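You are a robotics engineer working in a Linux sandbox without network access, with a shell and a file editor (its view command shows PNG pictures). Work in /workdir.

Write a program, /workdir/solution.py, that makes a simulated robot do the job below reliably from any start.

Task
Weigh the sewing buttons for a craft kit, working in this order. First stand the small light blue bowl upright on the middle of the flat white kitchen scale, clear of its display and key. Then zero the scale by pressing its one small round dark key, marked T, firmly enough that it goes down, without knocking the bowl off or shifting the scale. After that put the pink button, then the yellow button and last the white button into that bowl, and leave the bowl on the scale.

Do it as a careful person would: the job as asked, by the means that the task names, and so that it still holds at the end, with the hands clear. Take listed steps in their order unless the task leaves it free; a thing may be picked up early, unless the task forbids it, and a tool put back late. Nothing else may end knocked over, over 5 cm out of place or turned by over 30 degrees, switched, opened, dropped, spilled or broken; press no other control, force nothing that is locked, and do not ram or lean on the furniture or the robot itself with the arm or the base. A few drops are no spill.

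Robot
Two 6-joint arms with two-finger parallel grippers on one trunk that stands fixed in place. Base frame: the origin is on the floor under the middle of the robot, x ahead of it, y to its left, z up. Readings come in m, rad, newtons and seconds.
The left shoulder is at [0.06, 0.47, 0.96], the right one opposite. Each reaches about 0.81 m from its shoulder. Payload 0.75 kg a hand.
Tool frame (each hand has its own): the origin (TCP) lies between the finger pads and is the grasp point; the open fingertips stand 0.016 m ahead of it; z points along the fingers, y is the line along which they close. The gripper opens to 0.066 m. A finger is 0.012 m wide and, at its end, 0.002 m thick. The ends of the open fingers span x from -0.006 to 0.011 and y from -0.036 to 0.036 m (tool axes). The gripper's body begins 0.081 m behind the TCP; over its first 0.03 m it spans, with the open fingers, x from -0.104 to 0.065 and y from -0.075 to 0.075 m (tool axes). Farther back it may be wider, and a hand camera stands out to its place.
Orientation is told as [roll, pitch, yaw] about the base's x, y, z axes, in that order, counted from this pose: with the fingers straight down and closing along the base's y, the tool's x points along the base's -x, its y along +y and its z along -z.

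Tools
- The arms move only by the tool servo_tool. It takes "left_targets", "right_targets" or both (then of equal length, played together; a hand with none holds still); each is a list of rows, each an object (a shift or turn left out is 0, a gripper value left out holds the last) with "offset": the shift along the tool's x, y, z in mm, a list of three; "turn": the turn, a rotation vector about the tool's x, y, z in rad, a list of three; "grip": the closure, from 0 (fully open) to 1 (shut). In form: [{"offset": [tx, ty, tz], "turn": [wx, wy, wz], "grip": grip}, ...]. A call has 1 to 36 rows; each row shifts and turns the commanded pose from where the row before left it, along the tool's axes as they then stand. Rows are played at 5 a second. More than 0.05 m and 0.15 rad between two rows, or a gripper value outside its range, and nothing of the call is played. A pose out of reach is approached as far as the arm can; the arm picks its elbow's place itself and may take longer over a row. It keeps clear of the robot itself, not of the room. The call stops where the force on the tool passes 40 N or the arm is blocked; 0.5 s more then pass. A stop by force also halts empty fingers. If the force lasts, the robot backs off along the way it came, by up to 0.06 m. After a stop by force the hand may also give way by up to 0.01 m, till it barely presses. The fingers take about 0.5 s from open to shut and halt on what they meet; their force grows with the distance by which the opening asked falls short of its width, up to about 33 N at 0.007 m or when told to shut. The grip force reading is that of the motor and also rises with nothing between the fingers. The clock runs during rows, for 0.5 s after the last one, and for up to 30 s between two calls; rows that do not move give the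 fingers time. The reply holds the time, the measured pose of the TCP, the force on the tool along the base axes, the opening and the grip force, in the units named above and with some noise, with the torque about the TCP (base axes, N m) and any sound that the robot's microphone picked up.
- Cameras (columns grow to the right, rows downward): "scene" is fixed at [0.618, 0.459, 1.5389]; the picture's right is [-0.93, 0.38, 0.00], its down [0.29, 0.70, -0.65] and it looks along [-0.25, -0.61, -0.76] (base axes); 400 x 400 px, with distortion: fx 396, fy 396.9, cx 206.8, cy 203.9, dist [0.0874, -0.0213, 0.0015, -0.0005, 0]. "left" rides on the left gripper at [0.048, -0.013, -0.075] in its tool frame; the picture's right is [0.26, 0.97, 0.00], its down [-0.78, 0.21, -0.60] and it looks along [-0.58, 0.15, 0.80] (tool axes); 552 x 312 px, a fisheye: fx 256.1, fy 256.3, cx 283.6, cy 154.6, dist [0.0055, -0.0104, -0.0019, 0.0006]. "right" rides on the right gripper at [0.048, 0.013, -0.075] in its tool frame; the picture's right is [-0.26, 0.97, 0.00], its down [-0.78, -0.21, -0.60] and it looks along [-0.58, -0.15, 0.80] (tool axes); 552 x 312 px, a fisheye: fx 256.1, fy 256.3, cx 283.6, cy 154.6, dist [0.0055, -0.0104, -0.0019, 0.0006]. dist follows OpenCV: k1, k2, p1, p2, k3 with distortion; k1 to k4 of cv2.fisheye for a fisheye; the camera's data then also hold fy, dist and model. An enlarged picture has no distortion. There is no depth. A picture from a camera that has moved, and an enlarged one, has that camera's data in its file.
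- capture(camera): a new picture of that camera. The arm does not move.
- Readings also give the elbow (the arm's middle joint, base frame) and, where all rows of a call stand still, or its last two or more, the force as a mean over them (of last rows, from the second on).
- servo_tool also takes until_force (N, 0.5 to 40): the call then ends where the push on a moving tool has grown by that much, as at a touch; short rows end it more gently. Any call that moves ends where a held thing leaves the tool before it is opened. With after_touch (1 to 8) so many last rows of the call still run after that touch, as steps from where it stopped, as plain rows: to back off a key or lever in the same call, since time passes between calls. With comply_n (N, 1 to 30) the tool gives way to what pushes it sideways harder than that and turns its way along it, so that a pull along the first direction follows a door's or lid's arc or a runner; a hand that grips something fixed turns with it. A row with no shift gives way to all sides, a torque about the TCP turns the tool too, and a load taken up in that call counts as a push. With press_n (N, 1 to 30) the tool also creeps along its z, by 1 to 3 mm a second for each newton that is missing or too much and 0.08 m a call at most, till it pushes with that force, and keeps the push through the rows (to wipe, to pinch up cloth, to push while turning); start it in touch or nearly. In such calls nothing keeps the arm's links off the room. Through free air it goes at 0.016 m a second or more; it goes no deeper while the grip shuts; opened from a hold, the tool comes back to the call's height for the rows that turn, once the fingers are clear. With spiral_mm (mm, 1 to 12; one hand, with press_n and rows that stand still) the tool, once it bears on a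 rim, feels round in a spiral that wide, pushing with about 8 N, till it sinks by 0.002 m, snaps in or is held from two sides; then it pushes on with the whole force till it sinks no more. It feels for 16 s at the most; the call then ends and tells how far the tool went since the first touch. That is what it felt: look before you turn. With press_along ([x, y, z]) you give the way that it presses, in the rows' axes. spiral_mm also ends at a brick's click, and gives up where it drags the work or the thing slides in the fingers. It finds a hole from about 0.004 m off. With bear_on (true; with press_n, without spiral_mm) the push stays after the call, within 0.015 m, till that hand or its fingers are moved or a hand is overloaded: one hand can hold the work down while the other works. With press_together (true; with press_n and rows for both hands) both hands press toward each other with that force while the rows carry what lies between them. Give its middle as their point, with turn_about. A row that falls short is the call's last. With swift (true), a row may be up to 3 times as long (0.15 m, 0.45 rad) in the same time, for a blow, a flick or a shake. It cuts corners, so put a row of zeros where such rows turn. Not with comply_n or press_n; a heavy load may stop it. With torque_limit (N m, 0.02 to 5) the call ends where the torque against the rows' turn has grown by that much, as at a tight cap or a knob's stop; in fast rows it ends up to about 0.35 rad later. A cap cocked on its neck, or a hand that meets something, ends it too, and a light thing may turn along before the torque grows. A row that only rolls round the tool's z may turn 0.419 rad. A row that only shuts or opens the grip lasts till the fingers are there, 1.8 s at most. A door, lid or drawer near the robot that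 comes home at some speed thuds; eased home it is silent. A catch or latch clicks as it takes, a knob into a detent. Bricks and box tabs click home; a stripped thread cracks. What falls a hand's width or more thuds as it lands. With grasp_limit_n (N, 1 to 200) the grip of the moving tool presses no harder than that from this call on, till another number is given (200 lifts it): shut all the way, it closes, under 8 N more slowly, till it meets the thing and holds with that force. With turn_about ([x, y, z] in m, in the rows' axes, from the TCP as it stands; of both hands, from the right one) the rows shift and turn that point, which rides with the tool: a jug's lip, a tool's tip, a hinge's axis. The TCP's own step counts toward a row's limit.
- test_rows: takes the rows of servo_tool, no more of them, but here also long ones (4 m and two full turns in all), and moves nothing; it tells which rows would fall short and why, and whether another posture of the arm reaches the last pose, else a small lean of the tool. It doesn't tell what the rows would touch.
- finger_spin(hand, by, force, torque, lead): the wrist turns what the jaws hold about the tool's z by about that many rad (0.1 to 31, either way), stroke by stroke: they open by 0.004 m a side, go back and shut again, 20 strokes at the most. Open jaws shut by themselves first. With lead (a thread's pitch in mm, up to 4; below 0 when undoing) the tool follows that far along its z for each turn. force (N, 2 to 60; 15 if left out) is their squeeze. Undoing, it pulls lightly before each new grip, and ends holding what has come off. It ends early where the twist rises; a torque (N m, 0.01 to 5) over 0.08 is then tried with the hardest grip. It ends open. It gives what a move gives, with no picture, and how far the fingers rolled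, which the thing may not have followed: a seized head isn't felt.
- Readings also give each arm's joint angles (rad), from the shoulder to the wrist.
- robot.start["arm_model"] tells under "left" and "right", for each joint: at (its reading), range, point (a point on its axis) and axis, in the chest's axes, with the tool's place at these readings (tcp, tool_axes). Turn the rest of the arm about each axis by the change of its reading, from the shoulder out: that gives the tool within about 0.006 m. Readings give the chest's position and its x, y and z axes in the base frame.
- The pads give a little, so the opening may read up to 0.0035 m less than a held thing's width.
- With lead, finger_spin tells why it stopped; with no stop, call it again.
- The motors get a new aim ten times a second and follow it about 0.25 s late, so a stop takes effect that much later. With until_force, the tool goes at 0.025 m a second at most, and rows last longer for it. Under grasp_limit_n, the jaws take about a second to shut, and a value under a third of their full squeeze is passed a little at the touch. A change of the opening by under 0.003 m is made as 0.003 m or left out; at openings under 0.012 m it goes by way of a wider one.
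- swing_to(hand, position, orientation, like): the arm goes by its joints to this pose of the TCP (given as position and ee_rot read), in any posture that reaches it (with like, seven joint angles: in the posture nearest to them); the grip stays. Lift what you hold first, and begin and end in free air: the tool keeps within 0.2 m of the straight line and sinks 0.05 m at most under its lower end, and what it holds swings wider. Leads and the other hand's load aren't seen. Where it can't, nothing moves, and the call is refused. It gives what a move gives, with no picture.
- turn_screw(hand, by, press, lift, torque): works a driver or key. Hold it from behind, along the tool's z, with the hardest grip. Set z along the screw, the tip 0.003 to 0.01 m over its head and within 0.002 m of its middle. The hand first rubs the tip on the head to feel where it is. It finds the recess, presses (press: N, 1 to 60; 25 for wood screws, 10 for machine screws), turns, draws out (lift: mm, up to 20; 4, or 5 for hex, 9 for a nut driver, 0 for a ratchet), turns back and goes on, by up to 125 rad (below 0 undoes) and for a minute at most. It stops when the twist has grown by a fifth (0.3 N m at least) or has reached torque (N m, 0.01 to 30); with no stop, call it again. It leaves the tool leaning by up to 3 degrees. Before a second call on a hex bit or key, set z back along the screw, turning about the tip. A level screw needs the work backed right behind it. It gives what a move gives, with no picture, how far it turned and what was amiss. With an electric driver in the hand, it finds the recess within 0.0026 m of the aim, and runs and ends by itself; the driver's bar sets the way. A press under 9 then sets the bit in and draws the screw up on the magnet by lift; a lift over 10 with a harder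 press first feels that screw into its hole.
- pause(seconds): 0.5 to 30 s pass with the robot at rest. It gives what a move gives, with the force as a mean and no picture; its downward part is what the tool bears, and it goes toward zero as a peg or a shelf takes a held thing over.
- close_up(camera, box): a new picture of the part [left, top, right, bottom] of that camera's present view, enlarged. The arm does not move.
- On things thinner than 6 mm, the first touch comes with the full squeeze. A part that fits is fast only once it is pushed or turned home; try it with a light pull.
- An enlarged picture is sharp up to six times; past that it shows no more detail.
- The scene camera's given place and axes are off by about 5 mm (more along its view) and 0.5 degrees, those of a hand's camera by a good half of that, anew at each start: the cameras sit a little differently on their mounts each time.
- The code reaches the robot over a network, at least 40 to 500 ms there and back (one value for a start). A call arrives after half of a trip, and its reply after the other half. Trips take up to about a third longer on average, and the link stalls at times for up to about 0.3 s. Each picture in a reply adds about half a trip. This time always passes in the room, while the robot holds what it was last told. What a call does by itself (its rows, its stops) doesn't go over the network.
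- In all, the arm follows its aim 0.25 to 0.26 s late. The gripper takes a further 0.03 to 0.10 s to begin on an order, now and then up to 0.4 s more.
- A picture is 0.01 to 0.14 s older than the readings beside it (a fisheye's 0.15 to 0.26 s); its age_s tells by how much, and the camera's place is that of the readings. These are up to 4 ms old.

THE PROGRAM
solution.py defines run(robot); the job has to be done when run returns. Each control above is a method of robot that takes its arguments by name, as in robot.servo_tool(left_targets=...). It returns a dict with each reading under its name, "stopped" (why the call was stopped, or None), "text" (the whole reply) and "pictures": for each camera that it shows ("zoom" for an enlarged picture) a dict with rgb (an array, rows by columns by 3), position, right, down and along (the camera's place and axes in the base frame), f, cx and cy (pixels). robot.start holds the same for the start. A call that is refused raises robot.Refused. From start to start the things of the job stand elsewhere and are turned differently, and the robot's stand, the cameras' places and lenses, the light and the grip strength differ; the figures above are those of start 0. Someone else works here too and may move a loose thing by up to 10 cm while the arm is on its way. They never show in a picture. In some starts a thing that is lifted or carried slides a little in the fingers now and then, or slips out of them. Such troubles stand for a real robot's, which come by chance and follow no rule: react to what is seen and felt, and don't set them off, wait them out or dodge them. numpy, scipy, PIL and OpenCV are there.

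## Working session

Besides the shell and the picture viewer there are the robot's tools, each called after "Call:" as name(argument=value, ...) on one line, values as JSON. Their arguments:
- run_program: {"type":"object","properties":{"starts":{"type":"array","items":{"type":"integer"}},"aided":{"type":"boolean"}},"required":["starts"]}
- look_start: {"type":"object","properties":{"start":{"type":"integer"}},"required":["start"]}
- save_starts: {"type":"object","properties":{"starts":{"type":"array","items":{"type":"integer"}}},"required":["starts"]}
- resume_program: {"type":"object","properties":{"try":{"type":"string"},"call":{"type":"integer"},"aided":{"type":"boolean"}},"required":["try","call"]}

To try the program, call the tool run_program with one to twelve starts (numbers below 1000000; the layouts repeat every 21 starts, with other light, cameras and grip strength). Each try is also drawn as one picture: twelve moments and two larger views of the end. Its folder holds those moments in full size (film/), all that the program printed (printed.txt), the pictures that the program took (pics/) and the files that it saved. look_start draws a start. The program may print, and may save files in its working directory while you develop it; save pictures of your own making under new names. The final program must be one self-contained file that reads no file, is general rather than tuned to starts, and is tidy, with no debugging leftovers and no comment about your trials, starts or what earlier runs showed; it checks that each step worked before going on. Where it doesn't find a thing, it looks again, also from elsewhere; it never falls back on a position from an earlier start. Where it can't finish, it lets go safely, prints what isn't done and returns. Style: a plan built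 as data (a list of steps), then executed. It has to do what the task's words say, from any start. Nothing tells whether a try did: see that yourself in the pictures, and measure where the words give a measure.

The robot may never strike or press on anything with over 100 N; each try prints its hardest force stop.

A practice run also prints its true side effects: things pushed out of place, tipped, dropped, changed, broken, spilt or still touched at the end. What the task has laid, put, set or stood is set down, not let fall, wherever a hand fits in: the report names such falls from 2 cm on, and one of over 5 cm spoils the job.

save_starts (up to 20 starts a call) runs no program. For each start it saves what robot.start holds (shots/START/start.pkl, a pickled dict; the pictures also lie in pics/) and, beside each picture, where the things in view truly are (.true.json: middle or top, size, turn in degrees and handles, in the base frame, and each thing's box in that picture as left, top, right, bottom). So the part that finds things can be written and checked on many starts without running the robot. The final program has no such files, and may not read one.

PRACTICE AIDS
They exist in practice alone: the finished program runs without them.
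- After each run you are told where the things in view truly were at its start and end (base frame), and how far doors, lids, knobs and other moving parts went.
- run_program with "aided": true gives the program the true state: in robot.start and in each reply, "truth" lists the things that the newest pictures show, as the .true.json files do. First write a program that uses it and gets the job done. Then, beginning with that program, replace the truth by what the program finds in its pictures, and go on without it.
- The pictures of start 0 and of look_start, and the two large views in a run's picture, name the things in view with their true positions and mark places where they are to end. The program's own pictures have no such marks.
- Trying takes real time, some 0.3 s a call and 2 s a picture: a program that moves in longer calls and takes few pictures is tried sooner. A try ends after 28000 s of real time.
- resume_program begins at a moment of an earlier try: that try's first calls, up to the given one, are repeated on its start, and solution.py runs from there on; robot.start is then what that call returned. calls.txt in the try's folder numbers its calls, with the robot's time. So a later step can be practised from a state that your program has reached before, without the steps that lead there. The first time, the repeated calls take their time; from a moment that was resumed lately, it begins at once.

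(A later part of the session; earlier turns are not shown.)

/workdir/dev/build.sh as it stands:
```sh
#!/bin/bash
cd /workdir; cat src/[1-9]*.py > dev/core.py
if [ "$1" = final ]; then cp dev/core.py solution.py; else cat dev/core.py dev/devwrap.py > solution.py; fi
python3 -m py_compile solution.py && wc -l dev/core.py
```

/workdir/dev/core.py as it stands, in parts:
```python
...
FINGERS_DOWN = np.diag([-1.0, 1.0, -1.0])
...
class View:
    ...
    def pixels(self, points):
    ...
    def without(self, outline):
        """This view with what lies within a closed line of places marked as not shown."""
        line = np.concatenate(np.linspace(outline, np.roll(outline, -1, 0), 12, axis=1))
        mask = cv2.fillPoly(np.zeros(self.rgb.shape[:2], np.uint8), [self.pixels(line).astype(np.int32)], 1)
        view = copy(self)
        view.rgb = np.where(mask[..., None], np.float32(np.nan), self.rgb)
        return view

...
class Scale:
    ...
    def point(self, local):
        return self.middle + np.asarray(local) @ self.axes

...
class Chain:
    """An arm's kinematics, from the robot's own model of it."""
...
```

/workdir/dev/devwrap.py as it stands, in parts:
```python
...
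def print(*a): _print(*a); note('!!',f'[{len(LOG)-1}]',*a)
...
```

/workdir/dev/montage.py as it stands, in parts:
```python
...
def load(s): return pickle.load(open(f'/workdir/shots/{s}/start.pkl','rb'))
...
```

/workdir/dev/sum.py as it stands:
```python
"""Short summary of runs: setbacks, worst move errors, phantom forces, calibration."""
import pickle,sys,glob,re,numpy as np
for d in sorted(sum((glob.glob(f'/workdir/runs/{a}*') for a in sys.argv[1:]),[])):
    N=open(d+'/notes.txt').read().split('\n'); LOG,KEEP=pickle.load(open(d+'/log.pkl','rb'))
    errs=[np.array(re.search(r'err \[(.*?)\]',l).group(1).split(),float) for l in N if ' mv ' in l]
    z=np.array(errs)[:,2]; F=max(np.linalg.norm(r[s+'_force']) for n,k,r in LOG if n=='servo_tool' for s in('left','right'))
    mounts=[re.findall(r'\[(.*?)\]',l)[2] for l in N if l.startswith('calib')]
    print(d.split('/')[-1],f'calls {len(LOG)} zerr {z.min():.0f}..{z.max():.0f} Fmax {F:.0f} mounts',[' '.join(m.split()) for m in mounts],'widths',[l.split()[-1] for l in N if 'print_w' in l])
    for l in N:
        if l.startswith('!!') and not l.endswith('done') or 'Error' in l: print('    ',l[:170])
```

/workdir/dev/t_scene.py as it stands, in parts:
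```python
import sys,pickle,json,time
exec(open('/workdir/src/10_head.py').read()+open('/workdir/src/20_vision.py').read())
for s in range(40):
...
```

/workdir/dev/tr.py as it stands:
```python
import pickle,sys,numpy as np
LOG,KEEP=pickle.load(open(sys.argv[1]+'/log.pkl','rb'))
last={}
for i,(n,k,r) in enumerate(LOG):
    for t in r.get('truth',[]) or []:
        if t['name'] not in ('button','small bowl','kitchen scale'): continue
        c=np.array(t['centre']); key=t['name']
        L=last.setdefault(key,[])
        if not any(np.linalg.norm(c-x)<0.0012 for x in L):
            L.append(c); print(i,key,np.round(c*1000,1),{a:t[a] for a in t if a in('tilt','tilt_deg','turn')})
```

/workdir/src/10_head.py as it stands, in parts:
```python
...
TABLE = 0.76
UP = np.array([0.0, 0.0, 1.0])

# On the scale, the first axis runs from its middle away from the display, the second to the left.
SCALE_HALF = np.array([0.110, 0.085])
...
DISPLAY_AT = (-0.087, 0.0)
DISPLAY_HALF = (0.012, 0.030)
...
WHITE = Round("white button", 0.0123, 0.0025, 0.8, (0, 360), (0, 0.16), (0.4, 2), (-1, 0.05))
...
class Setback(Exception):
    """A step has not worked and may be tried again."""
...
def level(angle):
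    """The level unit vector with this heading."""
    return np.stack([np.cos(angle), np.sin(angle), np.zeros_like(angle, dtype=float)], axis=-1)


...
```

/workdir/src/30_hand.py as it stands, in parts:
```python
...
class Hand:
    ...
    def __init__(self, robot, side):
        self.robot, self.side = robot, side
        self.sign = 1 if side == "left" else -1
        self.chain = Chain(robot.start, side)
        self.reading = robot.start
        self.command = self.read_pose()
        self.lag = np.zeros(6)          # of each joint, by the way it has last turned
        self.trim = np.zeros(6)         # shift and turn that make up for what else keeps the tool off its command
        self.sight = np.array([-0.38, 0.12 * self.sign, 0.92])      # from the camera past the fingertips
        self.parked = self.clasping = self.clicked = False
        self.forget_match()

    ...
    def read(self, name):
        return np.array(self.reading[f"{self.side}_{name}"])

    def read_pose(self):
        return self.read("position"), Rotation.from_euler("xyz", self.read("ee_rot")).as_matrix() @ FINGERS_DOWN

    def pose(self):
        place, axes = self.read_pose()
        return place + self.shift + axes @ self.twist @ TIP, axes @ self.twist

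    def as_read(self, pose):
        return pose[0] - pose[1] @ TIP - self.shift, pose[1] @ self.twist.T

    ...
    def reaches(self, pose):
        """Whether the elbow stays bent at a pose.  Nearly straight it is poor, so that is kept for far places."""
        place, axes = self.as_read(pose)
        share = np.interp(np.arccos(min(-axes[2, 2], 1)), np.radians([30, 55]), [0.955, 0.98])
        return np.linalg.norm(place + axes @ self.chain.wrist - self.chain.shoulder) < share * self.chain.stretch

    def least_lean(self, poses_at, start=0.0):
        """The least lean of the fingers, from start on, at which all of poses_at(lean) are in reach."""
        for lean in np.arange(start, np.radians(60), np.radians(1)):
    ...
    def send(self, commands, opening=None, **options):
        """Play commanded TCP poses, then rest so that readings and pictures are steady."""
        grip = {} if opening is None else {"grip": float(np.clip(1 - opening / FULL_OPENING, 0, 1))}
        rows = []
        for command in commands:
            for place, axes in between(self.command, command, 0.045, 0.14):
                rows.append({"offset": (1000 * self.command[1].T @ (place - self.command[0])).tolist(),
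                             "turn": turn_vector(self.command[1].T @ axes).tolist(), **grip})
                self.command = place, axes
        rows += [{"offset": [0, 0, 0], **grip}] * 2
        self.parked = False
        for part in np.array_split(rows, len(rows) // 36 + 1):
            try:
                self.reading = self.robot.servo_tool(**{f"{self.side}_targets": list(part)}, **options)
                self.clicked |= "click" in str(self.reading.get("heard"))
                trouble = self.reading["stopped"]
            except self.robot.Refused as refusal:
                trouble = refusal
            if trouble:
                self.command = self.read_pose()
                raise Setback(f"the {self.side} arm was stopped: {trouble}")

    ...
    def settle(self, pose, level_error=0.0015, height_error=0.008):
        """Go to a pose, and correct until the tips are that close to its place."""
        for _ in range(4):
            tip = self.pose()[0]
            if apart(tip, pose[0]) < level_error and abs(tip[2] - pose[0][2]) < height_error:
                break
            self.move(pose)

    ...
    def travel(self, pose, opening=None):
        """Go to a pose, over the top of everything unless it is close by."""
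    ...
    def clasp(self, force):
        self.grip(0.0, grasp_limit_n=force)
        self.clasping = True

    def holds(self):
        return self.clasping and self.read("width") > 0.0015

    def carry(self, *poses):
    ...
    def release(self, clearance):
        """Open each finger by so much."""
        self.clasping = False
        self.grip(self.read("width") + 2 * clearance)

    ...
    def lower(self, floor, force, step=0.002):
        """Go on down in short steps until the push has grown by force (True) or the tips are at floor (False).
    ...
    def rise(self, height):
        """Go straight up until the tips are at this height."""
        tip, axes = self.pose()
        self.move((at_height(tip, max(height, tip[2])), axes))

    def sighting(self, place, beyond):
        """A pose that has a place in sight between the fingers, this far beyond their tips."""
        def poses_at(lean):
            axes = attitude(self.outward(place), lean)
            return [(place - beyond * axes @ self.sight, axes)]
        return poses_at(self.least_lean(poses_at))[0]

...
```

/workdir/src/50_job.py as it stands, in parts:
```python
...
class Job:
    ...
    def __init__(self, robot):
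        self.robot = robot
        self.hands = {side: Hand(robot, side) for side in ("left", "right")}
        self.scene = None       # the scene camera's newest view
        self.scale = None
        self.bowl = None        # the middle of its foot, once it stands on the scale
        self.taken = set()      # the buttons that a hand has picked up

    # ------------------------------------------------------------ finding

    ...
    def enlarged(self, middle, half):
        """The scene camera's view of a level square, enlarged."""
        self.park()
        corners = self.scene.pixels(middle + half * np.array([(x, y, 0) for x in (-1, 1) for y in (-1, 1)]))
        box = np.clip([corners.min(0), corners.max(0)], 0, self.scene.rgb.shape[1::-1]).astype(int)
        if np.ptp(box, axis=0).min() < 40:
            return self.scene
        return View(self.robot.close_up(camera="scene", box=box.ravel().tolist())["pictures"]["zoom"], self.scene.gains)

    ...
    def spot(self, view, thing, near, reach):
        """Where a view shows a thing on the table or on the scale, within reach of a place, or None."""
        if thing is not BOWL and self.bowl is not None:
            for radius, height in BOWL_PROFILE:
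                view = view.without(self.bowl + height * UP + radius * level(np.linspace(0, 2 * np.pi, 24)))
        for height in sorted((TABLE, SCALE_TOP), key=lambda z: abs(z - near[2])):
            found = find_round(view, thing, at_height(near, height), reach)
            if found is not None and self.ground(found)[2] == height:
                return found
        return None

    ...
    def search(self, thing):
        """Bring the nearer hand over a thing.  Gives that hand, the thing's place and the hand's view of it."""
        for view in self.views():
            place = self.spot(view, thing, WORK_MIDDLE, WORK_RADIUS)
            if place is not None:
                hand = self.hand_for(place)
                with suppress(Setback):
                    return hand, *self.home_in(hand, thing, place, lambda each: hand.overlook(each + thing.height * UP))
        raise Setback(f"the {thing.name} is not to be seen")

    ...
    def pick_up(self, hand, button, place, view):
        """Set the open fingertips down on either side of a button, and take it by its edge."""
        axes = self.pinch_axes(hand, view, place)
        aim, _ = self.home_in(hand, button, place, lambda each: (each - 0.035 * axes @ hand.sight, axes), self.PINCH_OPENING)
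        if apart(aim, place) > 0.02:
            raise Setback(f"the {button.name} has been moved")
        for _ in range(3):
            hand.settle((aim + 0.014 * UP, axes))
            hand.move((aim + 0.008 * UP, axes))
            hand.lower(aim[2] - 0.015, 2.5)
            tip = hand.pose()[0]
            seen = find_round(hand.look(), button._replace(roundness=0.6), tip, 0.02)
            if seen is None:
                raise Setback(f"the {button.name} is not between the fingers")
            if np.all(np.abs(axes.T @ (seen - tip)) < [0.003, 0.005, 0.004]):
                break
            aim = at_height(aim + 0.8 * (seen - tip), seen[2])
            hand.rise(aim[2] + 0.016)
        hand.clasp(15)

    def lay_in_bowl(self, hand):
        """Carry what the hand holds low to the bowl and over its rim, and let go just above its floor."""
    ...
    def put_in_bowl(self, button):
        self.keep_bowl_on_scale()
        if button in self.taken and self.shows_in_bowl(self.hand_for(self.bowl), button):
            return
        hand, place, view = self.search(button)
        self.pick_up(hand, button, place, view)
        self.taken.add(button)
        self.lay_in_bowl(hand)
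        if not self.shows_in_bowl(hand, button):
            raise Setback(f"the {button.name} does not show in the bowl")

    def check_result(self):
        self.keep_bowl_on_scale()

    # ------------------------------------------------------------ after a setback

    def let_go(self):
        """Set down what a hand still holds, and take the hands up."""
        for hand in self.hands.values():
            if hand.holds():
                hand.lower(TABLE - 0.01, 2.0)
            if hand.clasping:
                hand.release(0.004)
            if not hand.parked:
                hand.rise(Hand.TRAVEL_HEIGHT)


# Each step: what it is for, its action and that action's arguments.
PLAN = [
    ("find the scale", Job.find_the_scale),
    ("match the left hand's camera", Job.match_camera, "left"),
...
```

Call:
run_program(starts=[7,8,10,11], aided=true)

```text
start 7: the program ran to its end; ended at 266 s after 164 calls; force stops 0; side effects: none; picture: runs/012_start7/film.png
truly, at the start (base frame, m): small bowl middle [0.6, -0.229, 0.783], turned 139.0 degrees; kitchen scale pan top [0.529, -0.037, 0.778], turned -45.0 degrees; kitchen scale tare button middle [0.494, -0.149, 0.779], slid to -0.0 (shut 0.0, open 0.002); button middle [0.484, 0.097, 0.762], turned 59.0 degrees; button middle [0.409, 0.134, 0.762], turned -58.0 degrees; button middle [0.356, 0.095, 0.762], turned 3.0 degrees; light green florist tape middle [0.53, 0.247, 0.766], turned -45.0 degrees; kitchen scale middle [0.516, -0.049, 0.769], turned -45.0 degrees; florist wire middle [0.612, 0.251, 0.761]; florist wire middle [0.626, 0.236, 0.761]; crepe leaf middle [0.654, 0.159, 0.762], its own corners [[0.63, 0.121, 0.763], [0.686, 0.169, 0.764], [0.667, 0.19, 0.763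], [0.614, 0.14, 0.763]], 100% lying open; florist wire middle [0.641, 0.221, 0.761]; crepe leaf middle [0.689, 0.124, 0.762], its own corners [[0.669, 0.084, 0.763], [0.721, 0.137, 0.764], [0.7, 0.156, 0.763], [0.651, 0.101, 0.763]], 100% lying open; gift note middle [0.622, 0.339, 0.761], its own corners [[0.61, 0.288, 0.76], [0.674, 0.352, 0.76], [0.635, 0.391, 0.76], [0.571, 0.327, 0.76]], 100% lying open
truly, at the end (base frame, m): small bowl middle [0.528, -0.037, 0.801], turned 158.0 degrees; kitchen scale pan top [0.529, -0.037, 0.778], turned -45.0 degrees; kitchen scale tare button middle [0.494, -0.149, 0.779], slid to -0.0 (shut 0.0, open 0.002); button middle [0.535, -0.045, 0.791], turned -66.0 degrees; button middle [0.543, -0.053, 0.795], turned 4.0 degrees; light green florist tape middle [0.53, 0.247, 0.766], turned -45.0 degrees; gift note middle [0.622, 0.339, 0.761], its own corners [[0.61, 0.288, 0.76], [0.674, 0.352, 0.76], [0.635, 0.391, 0.76], [0.571, 0.327, 0.76]], 100% lying open; florist wire middle [0.612, 0.251, 0.761]; florist wire middle [0.626, 0.236, 0.761]
truly, parts that move: kitchen scale tare button slides from 0 (shut) to 2 (open) mm: -0 at the start, -0 to 2 on the way, -0 at the end
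done

start 8: the program ran to its end; ended at 297 s after 174 calls; force stops 0; side effects: none; picture: runs/012_start8/film.png
truly, at the start (base frame, m): small bowl middle [0.654, -0.156, 0.783], turned -65.0 degrees; kitchen scale pan top [0.529, -0.037, 0.778], turned -45.0 degrees; kitchen scale tare button middle [0.494, -0.149, 0.779], slid to -0.0 (shut 0.0, open 0.002); button middle [0.477, 0.187, 0.762], turned -31.0 degrees; button middle [0.398, 0.093, 0.762], turned -12.0 degrees; button middle [0.393, 0.044, 0.762], turned -79.0 degrees; kitchen scale middle [0.516, -0.049, 0.769], turned -45.0 degrees; light green florist tape middle [0.53, 0.247, 0.766], turned -45.0 degrees; florist wire middle [0.612, 0.251, 0.761]; florist wire middle [0.626, 0.236, 0.761]; crepe leaf middle [0.654, 0.159, 0.762], its own corners [[0.63, 0.121, 0.763], [0.686, 0.169, 0.764], [0.667, 0.19, 0.763], [0.614, 0.14, 0.763]], 100% lying open; florist wire middle [0.641, 0.221, 0.761]; crepe leaf middle [0.689, 0.124, 0.762], its own corners [[0.669, 0.084, 0.763], [0.721, 0.137, 0.764], [0.7, 0.156, 0.763], [0.651, 0.101, 0.763]], 100% lying open; gift note middle [0.622, 0.339, 0.761], its own corners [[0.61, 0.288, 0.76], [0.674, 0.352, 0.76], [0.635, 0.391, 0.76], [0.571, 0.327, 0.76]], 100% lying open
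truly, at the end (base frame, m): small bowl middle [0.527, -0.035, 0.801], turned -53.0 degrees; kitchen scale pan top [0.529, -0.037, 0.778], turned -45.0 degrees; kitchen scale tare button middle [0.494, -0.149, 0.779], slid to -0.0 (shut 0.0, open 0.002); button middle [0.536, -0.045, 0.787], turned -43.0 degrees; button middle [0.538, -0.045, 0.791], turned -7.0 degrees; button middle [0.539, -0.049, 0.795], turned -79.0 degrees; light green florist tape middle [0.53, 0.247, 0.766], turned -45.0 degrees; florist wire middle [0.612, 0.251, 0.761]; florist wire middle [0.626, 0.236, 0.761]
truly, parts that move: kitchen scale tare button slides from 0 (shut) to 2 (open) mm: -0 at the start, -0 to 2 on the way, -0 at the end
put the pink button into the bowl: the pink button has been moved
done

start 10: the program ran to its end; ended at 293 s after 162 calls; force stops 0; side effects: none; picture: runs/012_start10/film.png
truly, at the start (base frame, m): small bowl middle [0.687, -0.231, 0.783], turned -85.0 degrees; kitchen scale pan top [0.529, -0.037, 0.778], turned -45.0 degrees; kitchen scale tare button middle [0.494, -0.149, 0.779], slid to -0.0 (shut 0.0, open 0.002); button middle [0.484, 0.141, 0.762], turned -159.0 degrees; button middle [0.385, 0.117, 0.762], turned 35.0 degrees; button middle [0.328, 0.096, 0.762], turned 78.0 degrees; kitchen scale middle [0.516, -0.049, 0.769], turned -45.0 degrees; light green florist tape middle [0.53, 0.247, 0.766], turned -45.0 degrees; crepe leaf middle [0.654, 0.159, 0.762], its own corners [[0.63, 0.121, 0.763], [0.686, 0.169, 0.764], [0.667, 0.19, 0.763], [0.614, 0.14, 0.763]], 100% lying open; florist wire middle [0.612, 0.251, 0.761]; florist wire middle [0.626, 0.236, 0.761]; florist wire middle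 [0.641, 0.221, 0.761]; crepe leaf middle [0.689, 0.124, 0.762], its own corners [[0.669, 0.084, 0.763], [0.721, 0.137, 0.764], [0.7, 0.156, 0.763], [0.651, 0.101, 0.763]], 100% lying open
truly, at the end (base frame, m): small bowl middle [0.529, -0.031, 0.801], turned -50.0 degrees; kitchen scale pan top [0.529, -0.037, 0.778], turned -45.0 degrees; kitchen scale tare button middle [0.494, -0.149, 0.779], slid to -0.0 (shut 0.0, open 0.002); button middle [0.539, -0.041, 0.787], turned -164.0 degrees; button middle [0.538, -0.04, 0.791], turned 27.0 degrees; button middle [0.543, -0.047, 0.795], turned 79.0 degrees; light green florist tape middle [0.53, 0.247, 0.766], turned -45.0 degrees; gift note middle [0.622, 0.339, 0.761], its own corners [[0.61, 0.288, 0.76], [0.674, 0.352, 0.76], [0.635, 0.391, 0.76], [0.571, 0.327, 0.76]], 100% lying open; florist wire middle [0.612, 0.251, 0.761]
truly, parts that move: kitchen scale tare button slides from 0 (shut) to 2 (open) mm: -0 at the start, -0 to 2 on the way, -0 at the end
done

start 11: the program ran to its end; ended at 359 s after 214 calls; force stops 0; side effects: none; picture: runs/012_start11/film.png
truly, at the start (base frame, m): small bowl middle [0.691, -0.243, 0.783], turned -139.0 degrees; kitchen scale pan top [0.529, -0.037, 0.778], turned -45.0 degrees; kitchen scale tare button middle [0.494, -0.149, 0.779], slid to -0.0 (shut 0.0, open 0.002); button middle [0.45, 0.194, 0.762], turned -36.0 degrees; button middle [0.334, 0.101, 0.762], turned -43.0 degrees; button middle [0.343, 0.006, 0.762], turned -71.0 degrees; kitchen scale middle [0.516, -0.049, 0.769], turned -45.0 degrees; light green florist tape middle [0.53, 0.247, 0.766], turned -45.0 degrees; florist wire middle [0.612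, 0.251, 0.761]; crepe leaf middle [0.654, 0.159, 0.762], its own corners [[0.63, 0.121, 0.763], [0.686, 0.169, 0.764], [0.667, 0.19, 0.763], [0.614, 0.14, 0.763]], 100% lying open; florist wire middle [0.626, 0.236, 0.761]; florist wire middle [0.641, 0.221, 0.761]; crepe leaf middle [0.689, 0.124, 0.762], its own corners [[0.669, 0.084, 0.763], [0.721, 0.137, 0.764], [0.7, 0.156, 0.763], [0.651, 0.101, 0.763]], 100% lying open; gift note middle [0.622, 0.339, 0.761], its own corners [[0.61, 0.288, 0.76], [0.674, 0.352, 0.76], [0.635, 0.391, 0.76], [0.571, 0.327, 0.76]], 100% lying open; crepe petal middle [0.718, 0.049, 0.761], its own corners [[0.709, 0.022, 0.762], [0.742, 0.046, 0.762], [0.72, 0.073, 0.762], [0.69, 0.046, 0.761]], 100% lying open
truly, at the end (base frame, m): small bowl middle [0.528, -0.037, 0.801], turned -125.0 degrees; kitchen scale pan top [0.529, -0.037, 0.778], turned -45.0 degrees; kitchen scale tare button middle [0.494, -0.149, 0.779], slid to -0.0 (shut 0.0, open 0.002); button middle [0.538, -0.047, 0.787], turned -48.0 degrees; button middle [0.536, -0.046, 0.791], turned -40.0 degrees; button middle [0.544, -0.053, 0.795], turned -59.0 degrees; light green florist tape middle [0.53, 0.247, 0.766], turned -45.0 degrees; gift note middle [0.622, 0.339, 0.761], its own corners [[0.61, 0.288, 0.76], [0.674, 0.352, 0.76], [0.635, 0.391, 0.76], [0.571, 0.327, 0.76]], 100% lying open; florist wire middle [0.612, 0.251, 0.761]; florist wire middle [0.626, 0.236, 0.761]
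truly, parts that move: kitchen scale tare button slides from 0 (shut) to 2 (open) mm: -0 at the start, -0 to 2 on the way, -0 at the end
put the pink button into the bowl: the left hand is empty
done
```

```bash
cd /workdir && python3 dev/sum.py 012; python3 dev/tr.py runs/012_start11 | cut -c1-100; grep -n -B14 -A22 'hand is empty' runs/012_start11/notes.txt | cut -c1-200
```

```text
012_start10 calls 163 zerr -8..10 Fmax 34 mounts ['1.7 -2. 1.1', '0.6 -2.8 0.5'] widths ['29.4']
012_start11 calls 215 zerr -8..12 Fmax 35 mounts ['-1.7 3.4 2.6', '2.9 -0.7 4.6'] widths ['29.4']
     !! [98] put the pink button into the bowl: the left hand is empty
012_start7 calls 165 zerr -9..9 Fmax 37 mounts ['-2.3 -0.9 2.6', '0.5 -1. -3.9'] widths ['29.4']
012_start8 calls 175 zerr -8..9 Fmax 34 mounts ['-0.2 1.2 3.1', '-1. -1.1 4.1'] widths ['29.1']
     !! [73] put the pink button into the bowl: the pink button has been moved
0 small bowl [ 691. -243.  783.] {'tilt': 0}
0 button [450. 194. 762.] {'tilt': 0}
0 button [334. 101. 762.] {'tilt': 0}
0 button [343.   6. 762.] {'tilt': 0}
0 kitchen scale [516. -49. 769.] {'tilt': 0}
25 small bowl [ 693. -248.  784.] {'tilt': 2}
26 small bowl [526. -40. 819.] {'tilt': 3}
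27 small bowl [528. -37. 814.] {'tilt': 3}
28 small bowl [528. -37. 812.] {'tilt': 3}
29 small bowl [528. -38. 809.] {'tilt': 3}
30 small bowl [527. -38. 806.] {'tilt': 3}
31 small bowl [527. -38. 804.] {'tilt': 3}
32 small bowl [528. -38. 802.] {'tilt': 3}
34 small bowl [529. -37. 802.] {'tilt': 2}
36 small bowl [528. -37. 801.] {'tilt': 0}
119 button [453. 198. 762.] {'tilt': 0}
120 button [467.  29. 852.] {'tilt': 38}
121 button [544. -52. 851.] {'tilt': 38}
122 button [542. -50. 810.] {'tilt': 39}
123 button [541. -50. 807.] {'tilt': 39}
124 button [540. -49. 802.] {'tilt': 39}
126 button [540. -50. 800.] {'tilt': 39}
127 button [539. -50. 799.] {'tilt': 39}
128 button [538. -48. 787.] {'tilt': 0}
163 button [337. 102. 762.] {'tilt': 0}
164 button [469.  23. 853.] {'tilt': 40}
165 button [546. -56. 851.] {'tilt': 40}
166 button [546. -56. 811.] {'tilt': 41}
167 button [546. -55. 805.] {'tilt': 40}
169 button [546. -55. 801.] {'tilt': 40}
171 button [537. -47. 791.] {'tilt': 0}
194 button [347.   8. 762.] {'tilt': 0}
195 button [467.  23. 852.] {'tilt': 40}
196 button [542. -52. 850.] {'tilt': 40}
197 button [547. -55. 807.] {'tilt': 40}
199 button [548. -56. 806.] {'tilt': 40}
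201 button [548. -56. 804.] {'tilt': 41}
202 button [548. -56. 802.] {'tilt': 41}
204 button [549. -57. 801.] {'tilt': 36}
205 button [536. -46. 790.] {'tilt': 1}
206 button [549. -57. 798.] {'tilt': 21}
207 button [544. -53. 795.] {'tilt': 0}
58-  [78] mv l [457.8 198.7 779.3] err [ 2.5 -2.3  0.5] [-0.   0.   0.1] F -8.1 w 38.1
59-  [79] mv l [453.  202.1 777.3] err [ 2.4 -1.2  2.1] [-0.1 -0.2 -0.4] F -5.2 w 38.1
60-  [80] mv l [453.  202.1 777.3] err [ 0.2 -0.2  0.5] [-0.2 -0.1 -0.1] F -5.3 w 38.1
61-  [81] mv l [453.  202.1 771.3] err [-1.1  2.6 -2.9] [ 0.2 -0.2 -0.2] F 4.2 w 38.1
62-  [85] lower True tip [450.9 205.1 762.9] F 4.2 4.7@779.5 5.0@777.9 6.9@776.1 9.8@776.1
63-  [86] find pink button near [450.9 205.1 762.9] 20.0 -> [ 3.9 -4.6  0.6]
64-  [87] mv l [450.9 205.1 779.5] err [ 0.6 -0.7  4.1] [0.1 0.3 0.1] F -8.6 w 38.1
65-  [88] mv l [456.1 198.5 777.5] err [-3.3  1.6 -3.2] [-0.3  0.2  0.4] F 3.4 w 38.1
66-  [89] mv l [456.1 198.5 777.5] err [-0.6  0.1 -1.2] [ 0.2  0.2 -0.1] F 2.2 w 38.1
67-  [90] mv l [456.1 198.5 771.5] err [ 0.9 -0.9  0.2] [-0.  -0.1 -0.2] F 5.1 w 38.1
68-  [95] lower True tip [457.4 197.9 762.9] F 5.1 5.2@782.8 4.7@780.8 5.3@778.9 5.9@776.2 9.2@776.2
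69-  [96] find pink button near [457.4 197.9 762.9] 20.0 -> [-2.3  2.8  0.6]
70-  [97] mv l [457.4 197.9 779.5] err [ 1.7  0.1 -1.5] [ 0.  -0.   0.2] F -8.2 w 38.1
71-  [98] grip 0.0 -> 0.0 gf 0.1 F -7.6
72:!! [98] put the pink button into the bowl: the left hand is empty
73-  [99] grip 8.0 -> 8.0 gf 0.0 F 0.1
74-  [100] mv l [460.5 197.7 868. ] err [0.1 0.7 2.3] [0.  0.  0.1] F -8.6 w 8.0
75-  [101] mv l [359.8 520.  979.9] err [ 1.9 -0.4 -1.6] [-0.9 -0.9 -0.1] F -4.0 w 8.0
76-== [102] put the pink button into the bowl
77-  [103] find bowl near [534.5 -28.5 778. ] 50.0 -> [2.1 0.  1.1]
78-  [104] mv r [488.4 -53.4 886.3] err [-0.8 -0.7 -8. ] [-1.5  0.7 -0.3] F -3.6 w 65.6
79-  [105] find bowl near [533.5 -27.7 778. ] 130.0 -> [-0.3 -0.   0.9]
80-  [105] find pink button near [533.2 -27.7 790. ] 35.0 -> None
81-  [105] find pink button near [520.   0. 760.] 420.0 -> [-63.2 200.8   0. ]
82-  [106] mv r [ 359.8 -520.   979.9] err [2.1 1.7 9.5] [ 1.5 -0.5  0.1] F -8.9 w 65.6
83-  [107] mv l [418.7 212.2 868. ] err [-2.5  1.5 -2.4] [ 0.8  0.7 -0.2] F -1.5 w 65.9
84-  [108] find pink button near [456.8 200.8 760. ] 130.0 -> [-1.  -0.   1.8]
85-  [109] mv l [442.5 204.8 794. ] err [ 0.7 -2.8  2.8] [-0.1 -0.1  0.1] F 5.3 w 38.1
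86-  [110] find pink button near [455.8 200.8 760. ] 130.0 -> [-0.7 -0.3  3. ]
87-  [111] mv l [455.1 200.5 777. ] err [-0.1 -0.5 -0.4] [0.4 0.2 0.1] F 3.7 w 38.1
88-  [112] mv l [455.1 200.5 771. ] err [ 0.3 -0.6  0.6] [-0.3 -0.1  0. ] F 5.2 w 38.1
89-  [117] lower True tip [454.5 200.7 763.1] F 5.2 4.9@781.2 5.3@780.8 4.9@778.3 5.0@776.5 8.6@776.4
90-  [118] find pink button near [454.5 200.7 763.1] 20.0 -> [ 0.6 -0.2  0.4]
91-  [119] grip 0.0 -> 23.7 gf 13.4 F 8.3
92-  [120] mv l [474.6  33.9 850. ] err [0.  1.3 0.9] [ 0.8 -0.2 -0. ] F 2.8 w 23.7
93-  [121] mv l [548.8 -44.1 850. ] err [ 2.6 -1.1  0. ] [0.3 0.3 0.1] F 0.1 w 23.7
94-  [122] mv l [548.8 -44.1 806. ] err [0.2 0.2 2.5] [-0.2 -0.3 -0.1] F 4.8 w 23.7
```

View /workdir/runs/012_start11/film.png

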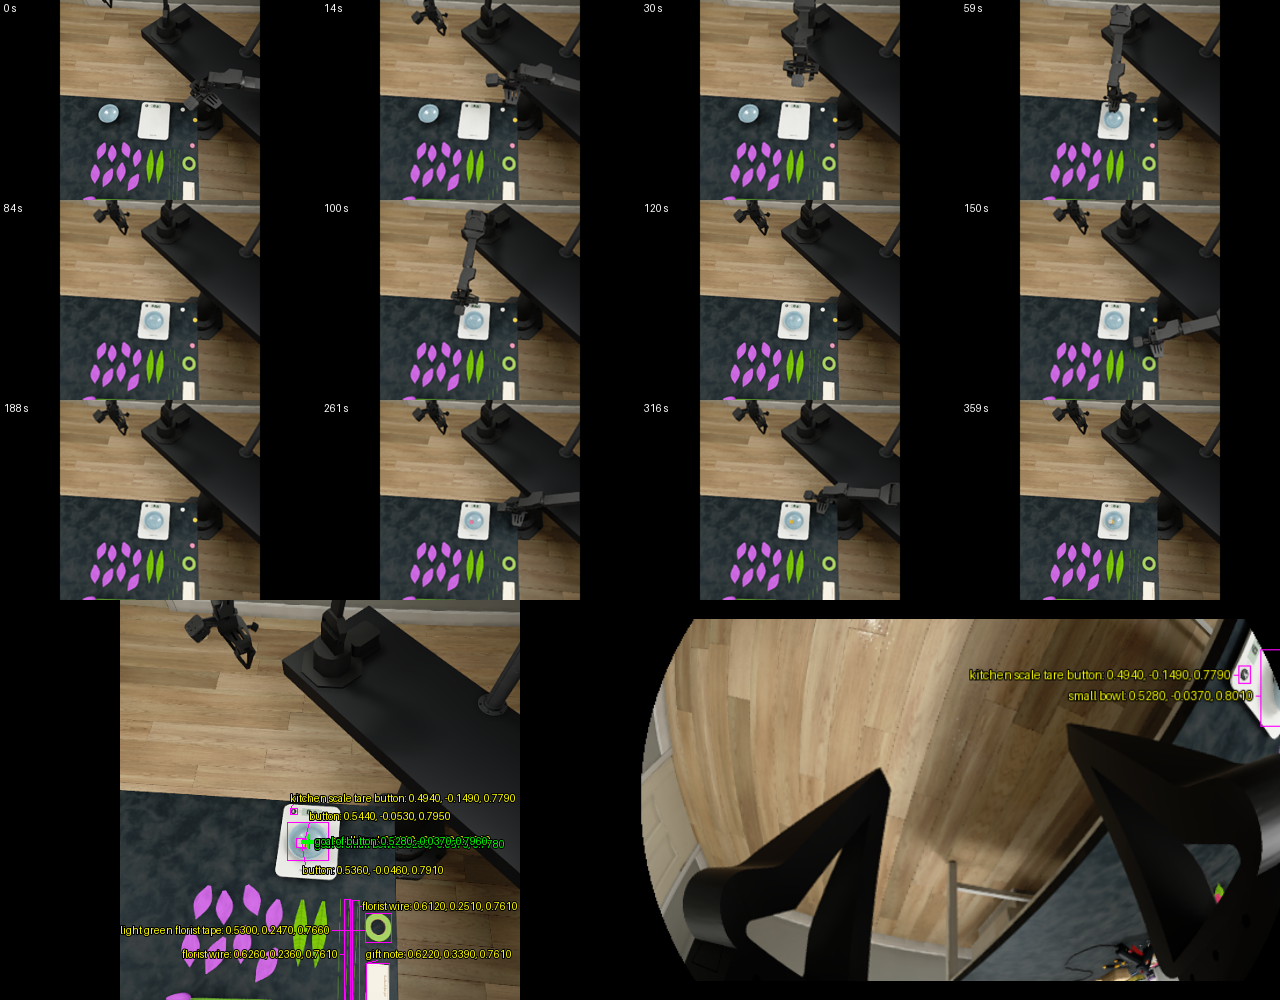

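```bash
cd /workdir && cat > dev/force.py <<'EOF'
import pickle,sys,glob,numpy as np
sys.path.insert(0,'/workdir/dev')
from core import *
R=[]
for d in sorted(sum((glob.glob(f'/workdir/runs/{a}*') for a in sys.argv[1:]),[])):
    LOG,KEEP=pickle.load(open(d+'/log.pkl','rb'))
    ch={s:Chain(LOG[0][2],s) for s in('left','right')}
    for i,(n,k,r) in enumerate(LOG):
        if n!='servo_tool': continue
        s='left' if 'left_targets' in k else 'right'; c=ch[s]
        A=Rotation.from_euler('xyz',r[s+'_ee_rot']).as_matrix()@FINGERS_DOWN; p=np.array(r[s+'_position'])
        R.append((np.linalg.norm(p+A@c.wrist-c.shoulder)/c.stretch,np.linalg.norm(r[s+'_force']),np.degrees(np.arccos(-A[2,2])),d[-11:],i,r[s+'_width']))
sh=np.array([r[0] for r in R]); F=np.array([r[1] for r in R])
for a,b in zip([0,.8,.9,.92,.94,.95,.96,.97],[.8,.9,.92,.94,.95,.96,.97,1.1]):
    m=(sh>=a)&(sh<b)
    if m.any(): print(a,b,m.sum(),np.percentile(F[m],[50,90,99,100]).round(1))
for k in np.argsort(-F)[:14]: print(np.round(R[k][:3],3),R[k][3:])
EOF
python3 dev/force.py 011 012; grep -h 'button near.* 20.0 ->' runs/012*/notes.txt | sed 's/.*->//' | tr '\n' ' '
```

```text
0 0.8 408 [10.  17.3 20.6 23.5]
0.8 0.9 478 [10.2 22.2 27.  28.4]
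0.9 0.92 129 [11.7 25.3 29.8 31.5]
0.92 0.94 82 [24.8 33.7 36.  37. ]
0.94 0.95 118 [23.  32.  32.8 33.7]
0.95 0.96 369 [15.5 32.  34.7 36.3]
0.96 0.97 69 [11.3 33.3 36.3 36.6]
0.97 1.1 3 [11.  11.2 11.2 11.3]
[ 0.938 36.996 39.905] ('/012_start7', 129, 0.0287)
[ 0.962 36.566 39.61 ] ('/012_start7', 120, 0.0236)
[ 0.953 36.284 21.129] ('/011_start9', 90, 0.0286)
[ 0.961 36.182 39.737] ('/011_start7', 225, 0.0236)
[ 0.956 35.984 38.522] ('/011_start7', 92, 0.0236)
[ 0.933 35.803 39.318] ('/011_start7', 98, 0.0286)
[ 0.936 35.647 39.613] ('/011_start7', 200, 0.0287)
[ 0.962 35.401 39.737] ('/011_start7', 226, 0.0236)
[ 0.967 35.228 37.431] ('012_start11', 121, 0.0237)
[ 0.932 35.16  40.012] ('/012_start7', 99, 0.0286)
[ 0.951 35.127 16.215] ('/011_start5', 17, 0.034)
[ 0.953 34.687 23.536] ('/011_start9', 185, 0.0289)
[ 0.933 34.655 40.14 ] ('/012_start7', 159, 0.0286)
[ 0.957 34.654 38.236] ('/011_start7', 93, 0.0236)
 [-0.   0.2  0.4]  [-0.6 -0.9  0.2]  [-1.4 -1.1  0.3]  [-2.6  1.8  0.3]  [ 3.9 -4.6  0.6]  [-2.3  2.8  0.6]  [ 0.6 -0.2  0.4]  [-2.5  3.   0.5]  [ 1.1 -0.4  0.4]  [-1.   1.3  0.9]  [-2.6  1.4 -0. ]  [ 1.2 -1.8 -0. ]  [ 1.  -0.4  0.2]  [-1.  -1.1 -0.1]  [ 0.4 -1.6  0.2]  [-0.3 -0.4  0.4] 
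```

```bash
cd /workdir && python3 - <<'EOF'
import pickle,glob
for d in sorted(glob.glob('runs/*')):
    try: L=pickle.load(open(d+'/log.pkl','rb'))
    except Exception as e: continue
    if isinstance(L,tuple): L=L[0]
    for i,x in enumerate(L):
        r=x[-1]
        if r.get('stopped'): print(d,i,r['stopped'],'|',r.get('heard'))
EOF
grep -B8 -A12 'was stopped' runs/010_start6/notes.txt | cut -c1-190 | head -60
```

```text
runs/010_start3 88 stopped in row 14 (left hand): the held thing left the tool; the commanded pose is now the measured one | None
runs/010_start5 91 stopped in row 2 (left hand): the force on the tool passed its limit at 40 N (the readings are from after the stop); the commanded pose is now the measured one | None
runs/010_start6 183 stopped in row 4 (left hand): the force on the tool passed its limit at 40 N (the readings are from after the stop); the commanded pose is now the measured one | None
  [170] find white button near [278.4 105.  763. ] 20.0 -> [ 2.   2.3 -0.1]
  [171] grip 0.0 -> 23.8 gf 12.7 F 10.5
  [172] mv l [282.7 107.4 792.2] err [-1.2  1.4 -1. ] [-0.3  0.1 -0.2] F -6.8 w 23.8
  [173] mv l [540.   27.2 848. ] err [-1.  -1.6 14.2] [-0.7 -0.4  0.1] F -1.4 w 23.8
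  [174] mv l [540.   27.2 805. ] err [ 1.3 -2.4  6.9] [-0.4 -0.1  0.1] F 4.9 w 23.8
  [180] lower True tip [543.1  24.8 801.6] F 4.9 2.3@819.7 2.1@817.2 3.8@816.5 4.5@816.3 5.6@816.1 6.5@816.1
  [181] grip 29.8 -> 29.5 gf 0.1 F 5.0
  [182] mv l [542.4  25.8 868. ] err [ -4.6   3.5 -24.1] [ 1.3  1.5 -0.3] F -5.2 w 29.5
!! [183] put the white button into the bowl: the left arm was stopped: stopped in row 4 (left hand): the force on the tool passed its limit at 40 N (the readings are from after the stop); th
  [184] mv l [532.3  34.1 868. ] err [ 6.1 -1.6 21.2] [-1.4 -1.6  0.3] F -4.2 w 29.5
  [185] mv l [359.7 520.  980.1] err [ 0.2 -1.8 -6.6] [-1.3  0.7  0.3] F -0.3 w 29.5
== [186] put the white button into the bowl
  [187] find bowl near [526.7  39.5 778. ] 50.0 -> [-1.5  0.3 -0.2]
  [187] find bowl near [520.   0. 760.] 420.0 -> [-1.7 28.9 -0.2]
  [187] find bowl near [520.   0. 778.] 420.0 -> [ 5.3 37.6 -1. ]
  [188] mv l [483.5  60.  887.9] err [ 0.8  1.1 14.8] [ 0.2 -1.4  0.5] F -4.9 w 65.5
  [189] find bowl near [525.3  37.6 778. ] 130.0 -> [3.5 0.5 0.3]
  [190] mv l [359.7 520.  980.1] err [ 1.8 -0.6 -8.4] [-1.2  0.4 -0.4] F 1.8 w 65.5
  [191] find white button near [520.   0. 760.] 420.0 -> [-86.6 -29.8   0.1]
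  [191] find white button near [520.   0. 778.] 420.0 -> [-78.1 -20.1   0.1]
  [192] mv r [408.1 -41.3 870.1] err [ 4.6 -5.8 -2.8] [-0.6 -0.3 -0.5] F -1.9 w 65.9
```

```bash
cd /workdir && python3 - <<'EOF'
p='src/30_hand.py'; s=open(p).read()
def rep(a,b):
    global s
    assert s.count(a)==1,(a,s.count(a)); s=s.replace(a,b)
rep('''        self.parked = self.clasping = self.clicked = False
''','''        self.reach = 0.955              # the share of the straight arm's length that is used
        self.taken_at = None            # the pose at which the fingers were shut on something, while they are
        self.parked = self.clicked = False
''')
rep('''        """Whether the elbow stays bent at a pose.  Nearly straight it is poor, so that is kept for far places."""
        place, axes = self.as_read(pose)
        share = np.interp(np.arccos(min(-axes[2, 2], 1)), np.radians([30, 55]), [0.955, 0.98])
''','''        """Whether the elbow stays bent at a pose.

        In a nearly straight arm friction reads as a great force, so that posture is kept for far places.
        """
        place, axes = self.as_read(pose)
        share = self.reach + np.interp(np.arccos(min(-axes[2, 2], 1)), np.radians([30, 55]), [0, 0.025])
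''')
rep('''                trouble = refusal
            if trouble:
                self.command = self.read_pose()
''','''                trouble = str(refusal)
            if trouble:
                self.command = self.read_pose()
                if "force" in trouble:
                    self.reach = max(self.reach - 0.015, 0.91)
''')
rep('''        self.clasping = True

    def holds(self):
        return self.clasping and self.read("width") > 0.0015
''','''        self.taken_at = self.pose()

    def holds(self):
        return self.taken_at is not None and self.read("width") > 0.0015
''')
rep('''        self.clasping = False
''','''        self.taken_at = None
''')
rep('''    def sighting(self''','''    def let_go(self):
        """Set what is held down again, if possible where it was taken, and go up."""
        if self.holds():
            tip, axes = self.taken_at
            with suppress(Setback):
                self.travel((tip + 0.015 * UP, axes))
        if self.holds():
            self.lower(TABLE - 0.01, 2.0)
        if self.taken_at is not None:
            self.release(0.005)
        if not self.parked:
            self.rise(self.TRAVEL_HEIGHT)

    def sighting(self''')
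open(p,'w').write(s)

p='src/50_job.py'; s=open(p).read()
a=s.index('    # ------------------------------------------------------------ after a setback'); b=s.index('# Each step:')
s=s[:a].rstrip()+'\n\n\n'+s[b:]
rep('''            with suppress(Setback):
                job.let_go()
''','''            for hand in job.hands.values():
                with suppress(Setback):
                    hand.let_go()
''')
rep('''        for _ in range(3):
            hand.settle((aim + 0.014''','''        for _ in range(4):
            hand.settle((aim + 0.014''')
rep('''[0.003, 0.005, 0.004]):
                break
''','''[0.0035, 0.005, 0.004]):
                hand.clasp(15)
                return
''')
rep('''            hand.rise(aim[2] + 0.016)
        hand.clasp(15)
''','''            hand.rise(aim[2] + 0.022)
        raise Setback(f"the fingers do not come down on either side of the {button.name}")
''')
rep('''        self.taken = set()      # the buttons that a hand has picked up
''','''        self.taken = set()      # the buttons that a hand has picked up
        self.laid = set()       # those that it has let go inside the bowl
''')
rep('''        hand, place, view = self.search(button)
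        self.pick_up(hand, button, place, view)
        self.taken.add(button)
        self.lay_in_bowl(hand)
''','''        try:
            hand, place, view = self.search(button)
        except Setback:
            if button not in self.laid:
                raise
            print(f"the {button.name} is hidden in the bowl: it was let go there, and it lies nowhere else")
            return
        self.laid.discard(button)
        self.pick_up(hand, button, place, view)
        self.taken.add(button)
        self.lay_in_bowl(hand)
        self.laid.add(button)
''')
rep('''                view = view.without(self.bowl + height * UP + radius * level(np.linspace(0, 2 * np.pi, 24)))
''','''                view = view.without(self.bowl + height * UP + radius * level(np.linspace(0, 2 * np.pi, 24)))
        if thing is WHITE:
            view = view.without(self.scale.point(DISPLAY_AT + CORNERS[:, :2] * DISPLAY_HALF))
''')
rep('''        corners = self.scene.pixels(middle + half * np.array([(x, y, 0) for x in (-1, 1) for y in (-1, 1)]))
''','''        corners = self.scene.pixels(middle + half * CORNERS)
''')
open(p,'w').write(s)
p='src/10_head.py'; s=open(p).read()
rep('''UP = np.array([0.0, 0.0, 1.0])
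''','''UP = np.array([0.0, 0.0, 1.0])
CORNERS = np.array([(1, 1, 0), (-1, 1, 0), (-1, -1, 0), (1, -1, 0)])
''')
open(p,'w').write(s)
EOF
dev/build.sh; cat > dev/moved.py <<'EOF'
"""Jumps of things in the truth that the hands did not make, and slips."""
import pickle,sys,glob,numpy as np
for d in sorted(sum((glob.glob(f'/workdir/runs/{a}*') for a in sys.argv[1:]),[])):
    LOG,KEEP=pickle.load(open(d+'/log.pkl','rb')); N=[l for l in open(d+'/notes.txt') if l.startswith('!!') or l.startswith('==')]
    seen={}; ev=[]
    for i,(n,k,r) in enumerate(LOG):
        for t in r.get('truth',[]) or []:
            if t['name'] not in ('button','small bowl','kitchen scale'): continue
            c=np.array(t['centre']); L=seen.setdefault(t['name'],[])
            tips=min(np.linalg.norm(c-np.array(r[s+'_position'])) for s in('left','right'))
            if not any(np.linalg.norm(c-x)<0.012 for x in L):
                if L and tips>0.075 and i>12: ev.append(f"{i}:{t['name']}{np.round(c*1000).astype(int)}")
            L.append(c)
    print(d.split('/')[-1],ev)
EOF
python3 dev/moved.py 009 010 011 012
```

```text
987 dev/core.pyTraceback (most recent call last):
  File "/workdir/dev/moved.py", line 10, in <module>
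    tips=min(np.linalg.norm(c-np.array(r[s+'_position'])) for s in('left','right'))
  File "/workdir/dev/moved.py", line 10, in <genexpr>
    tips=min(np.linalg.norm(c-np.array(r[s+'_position'])) for s in('left','right'))
                                       ~^^^^^^^^^^^^^^^
KeyError: 'left_position'
```

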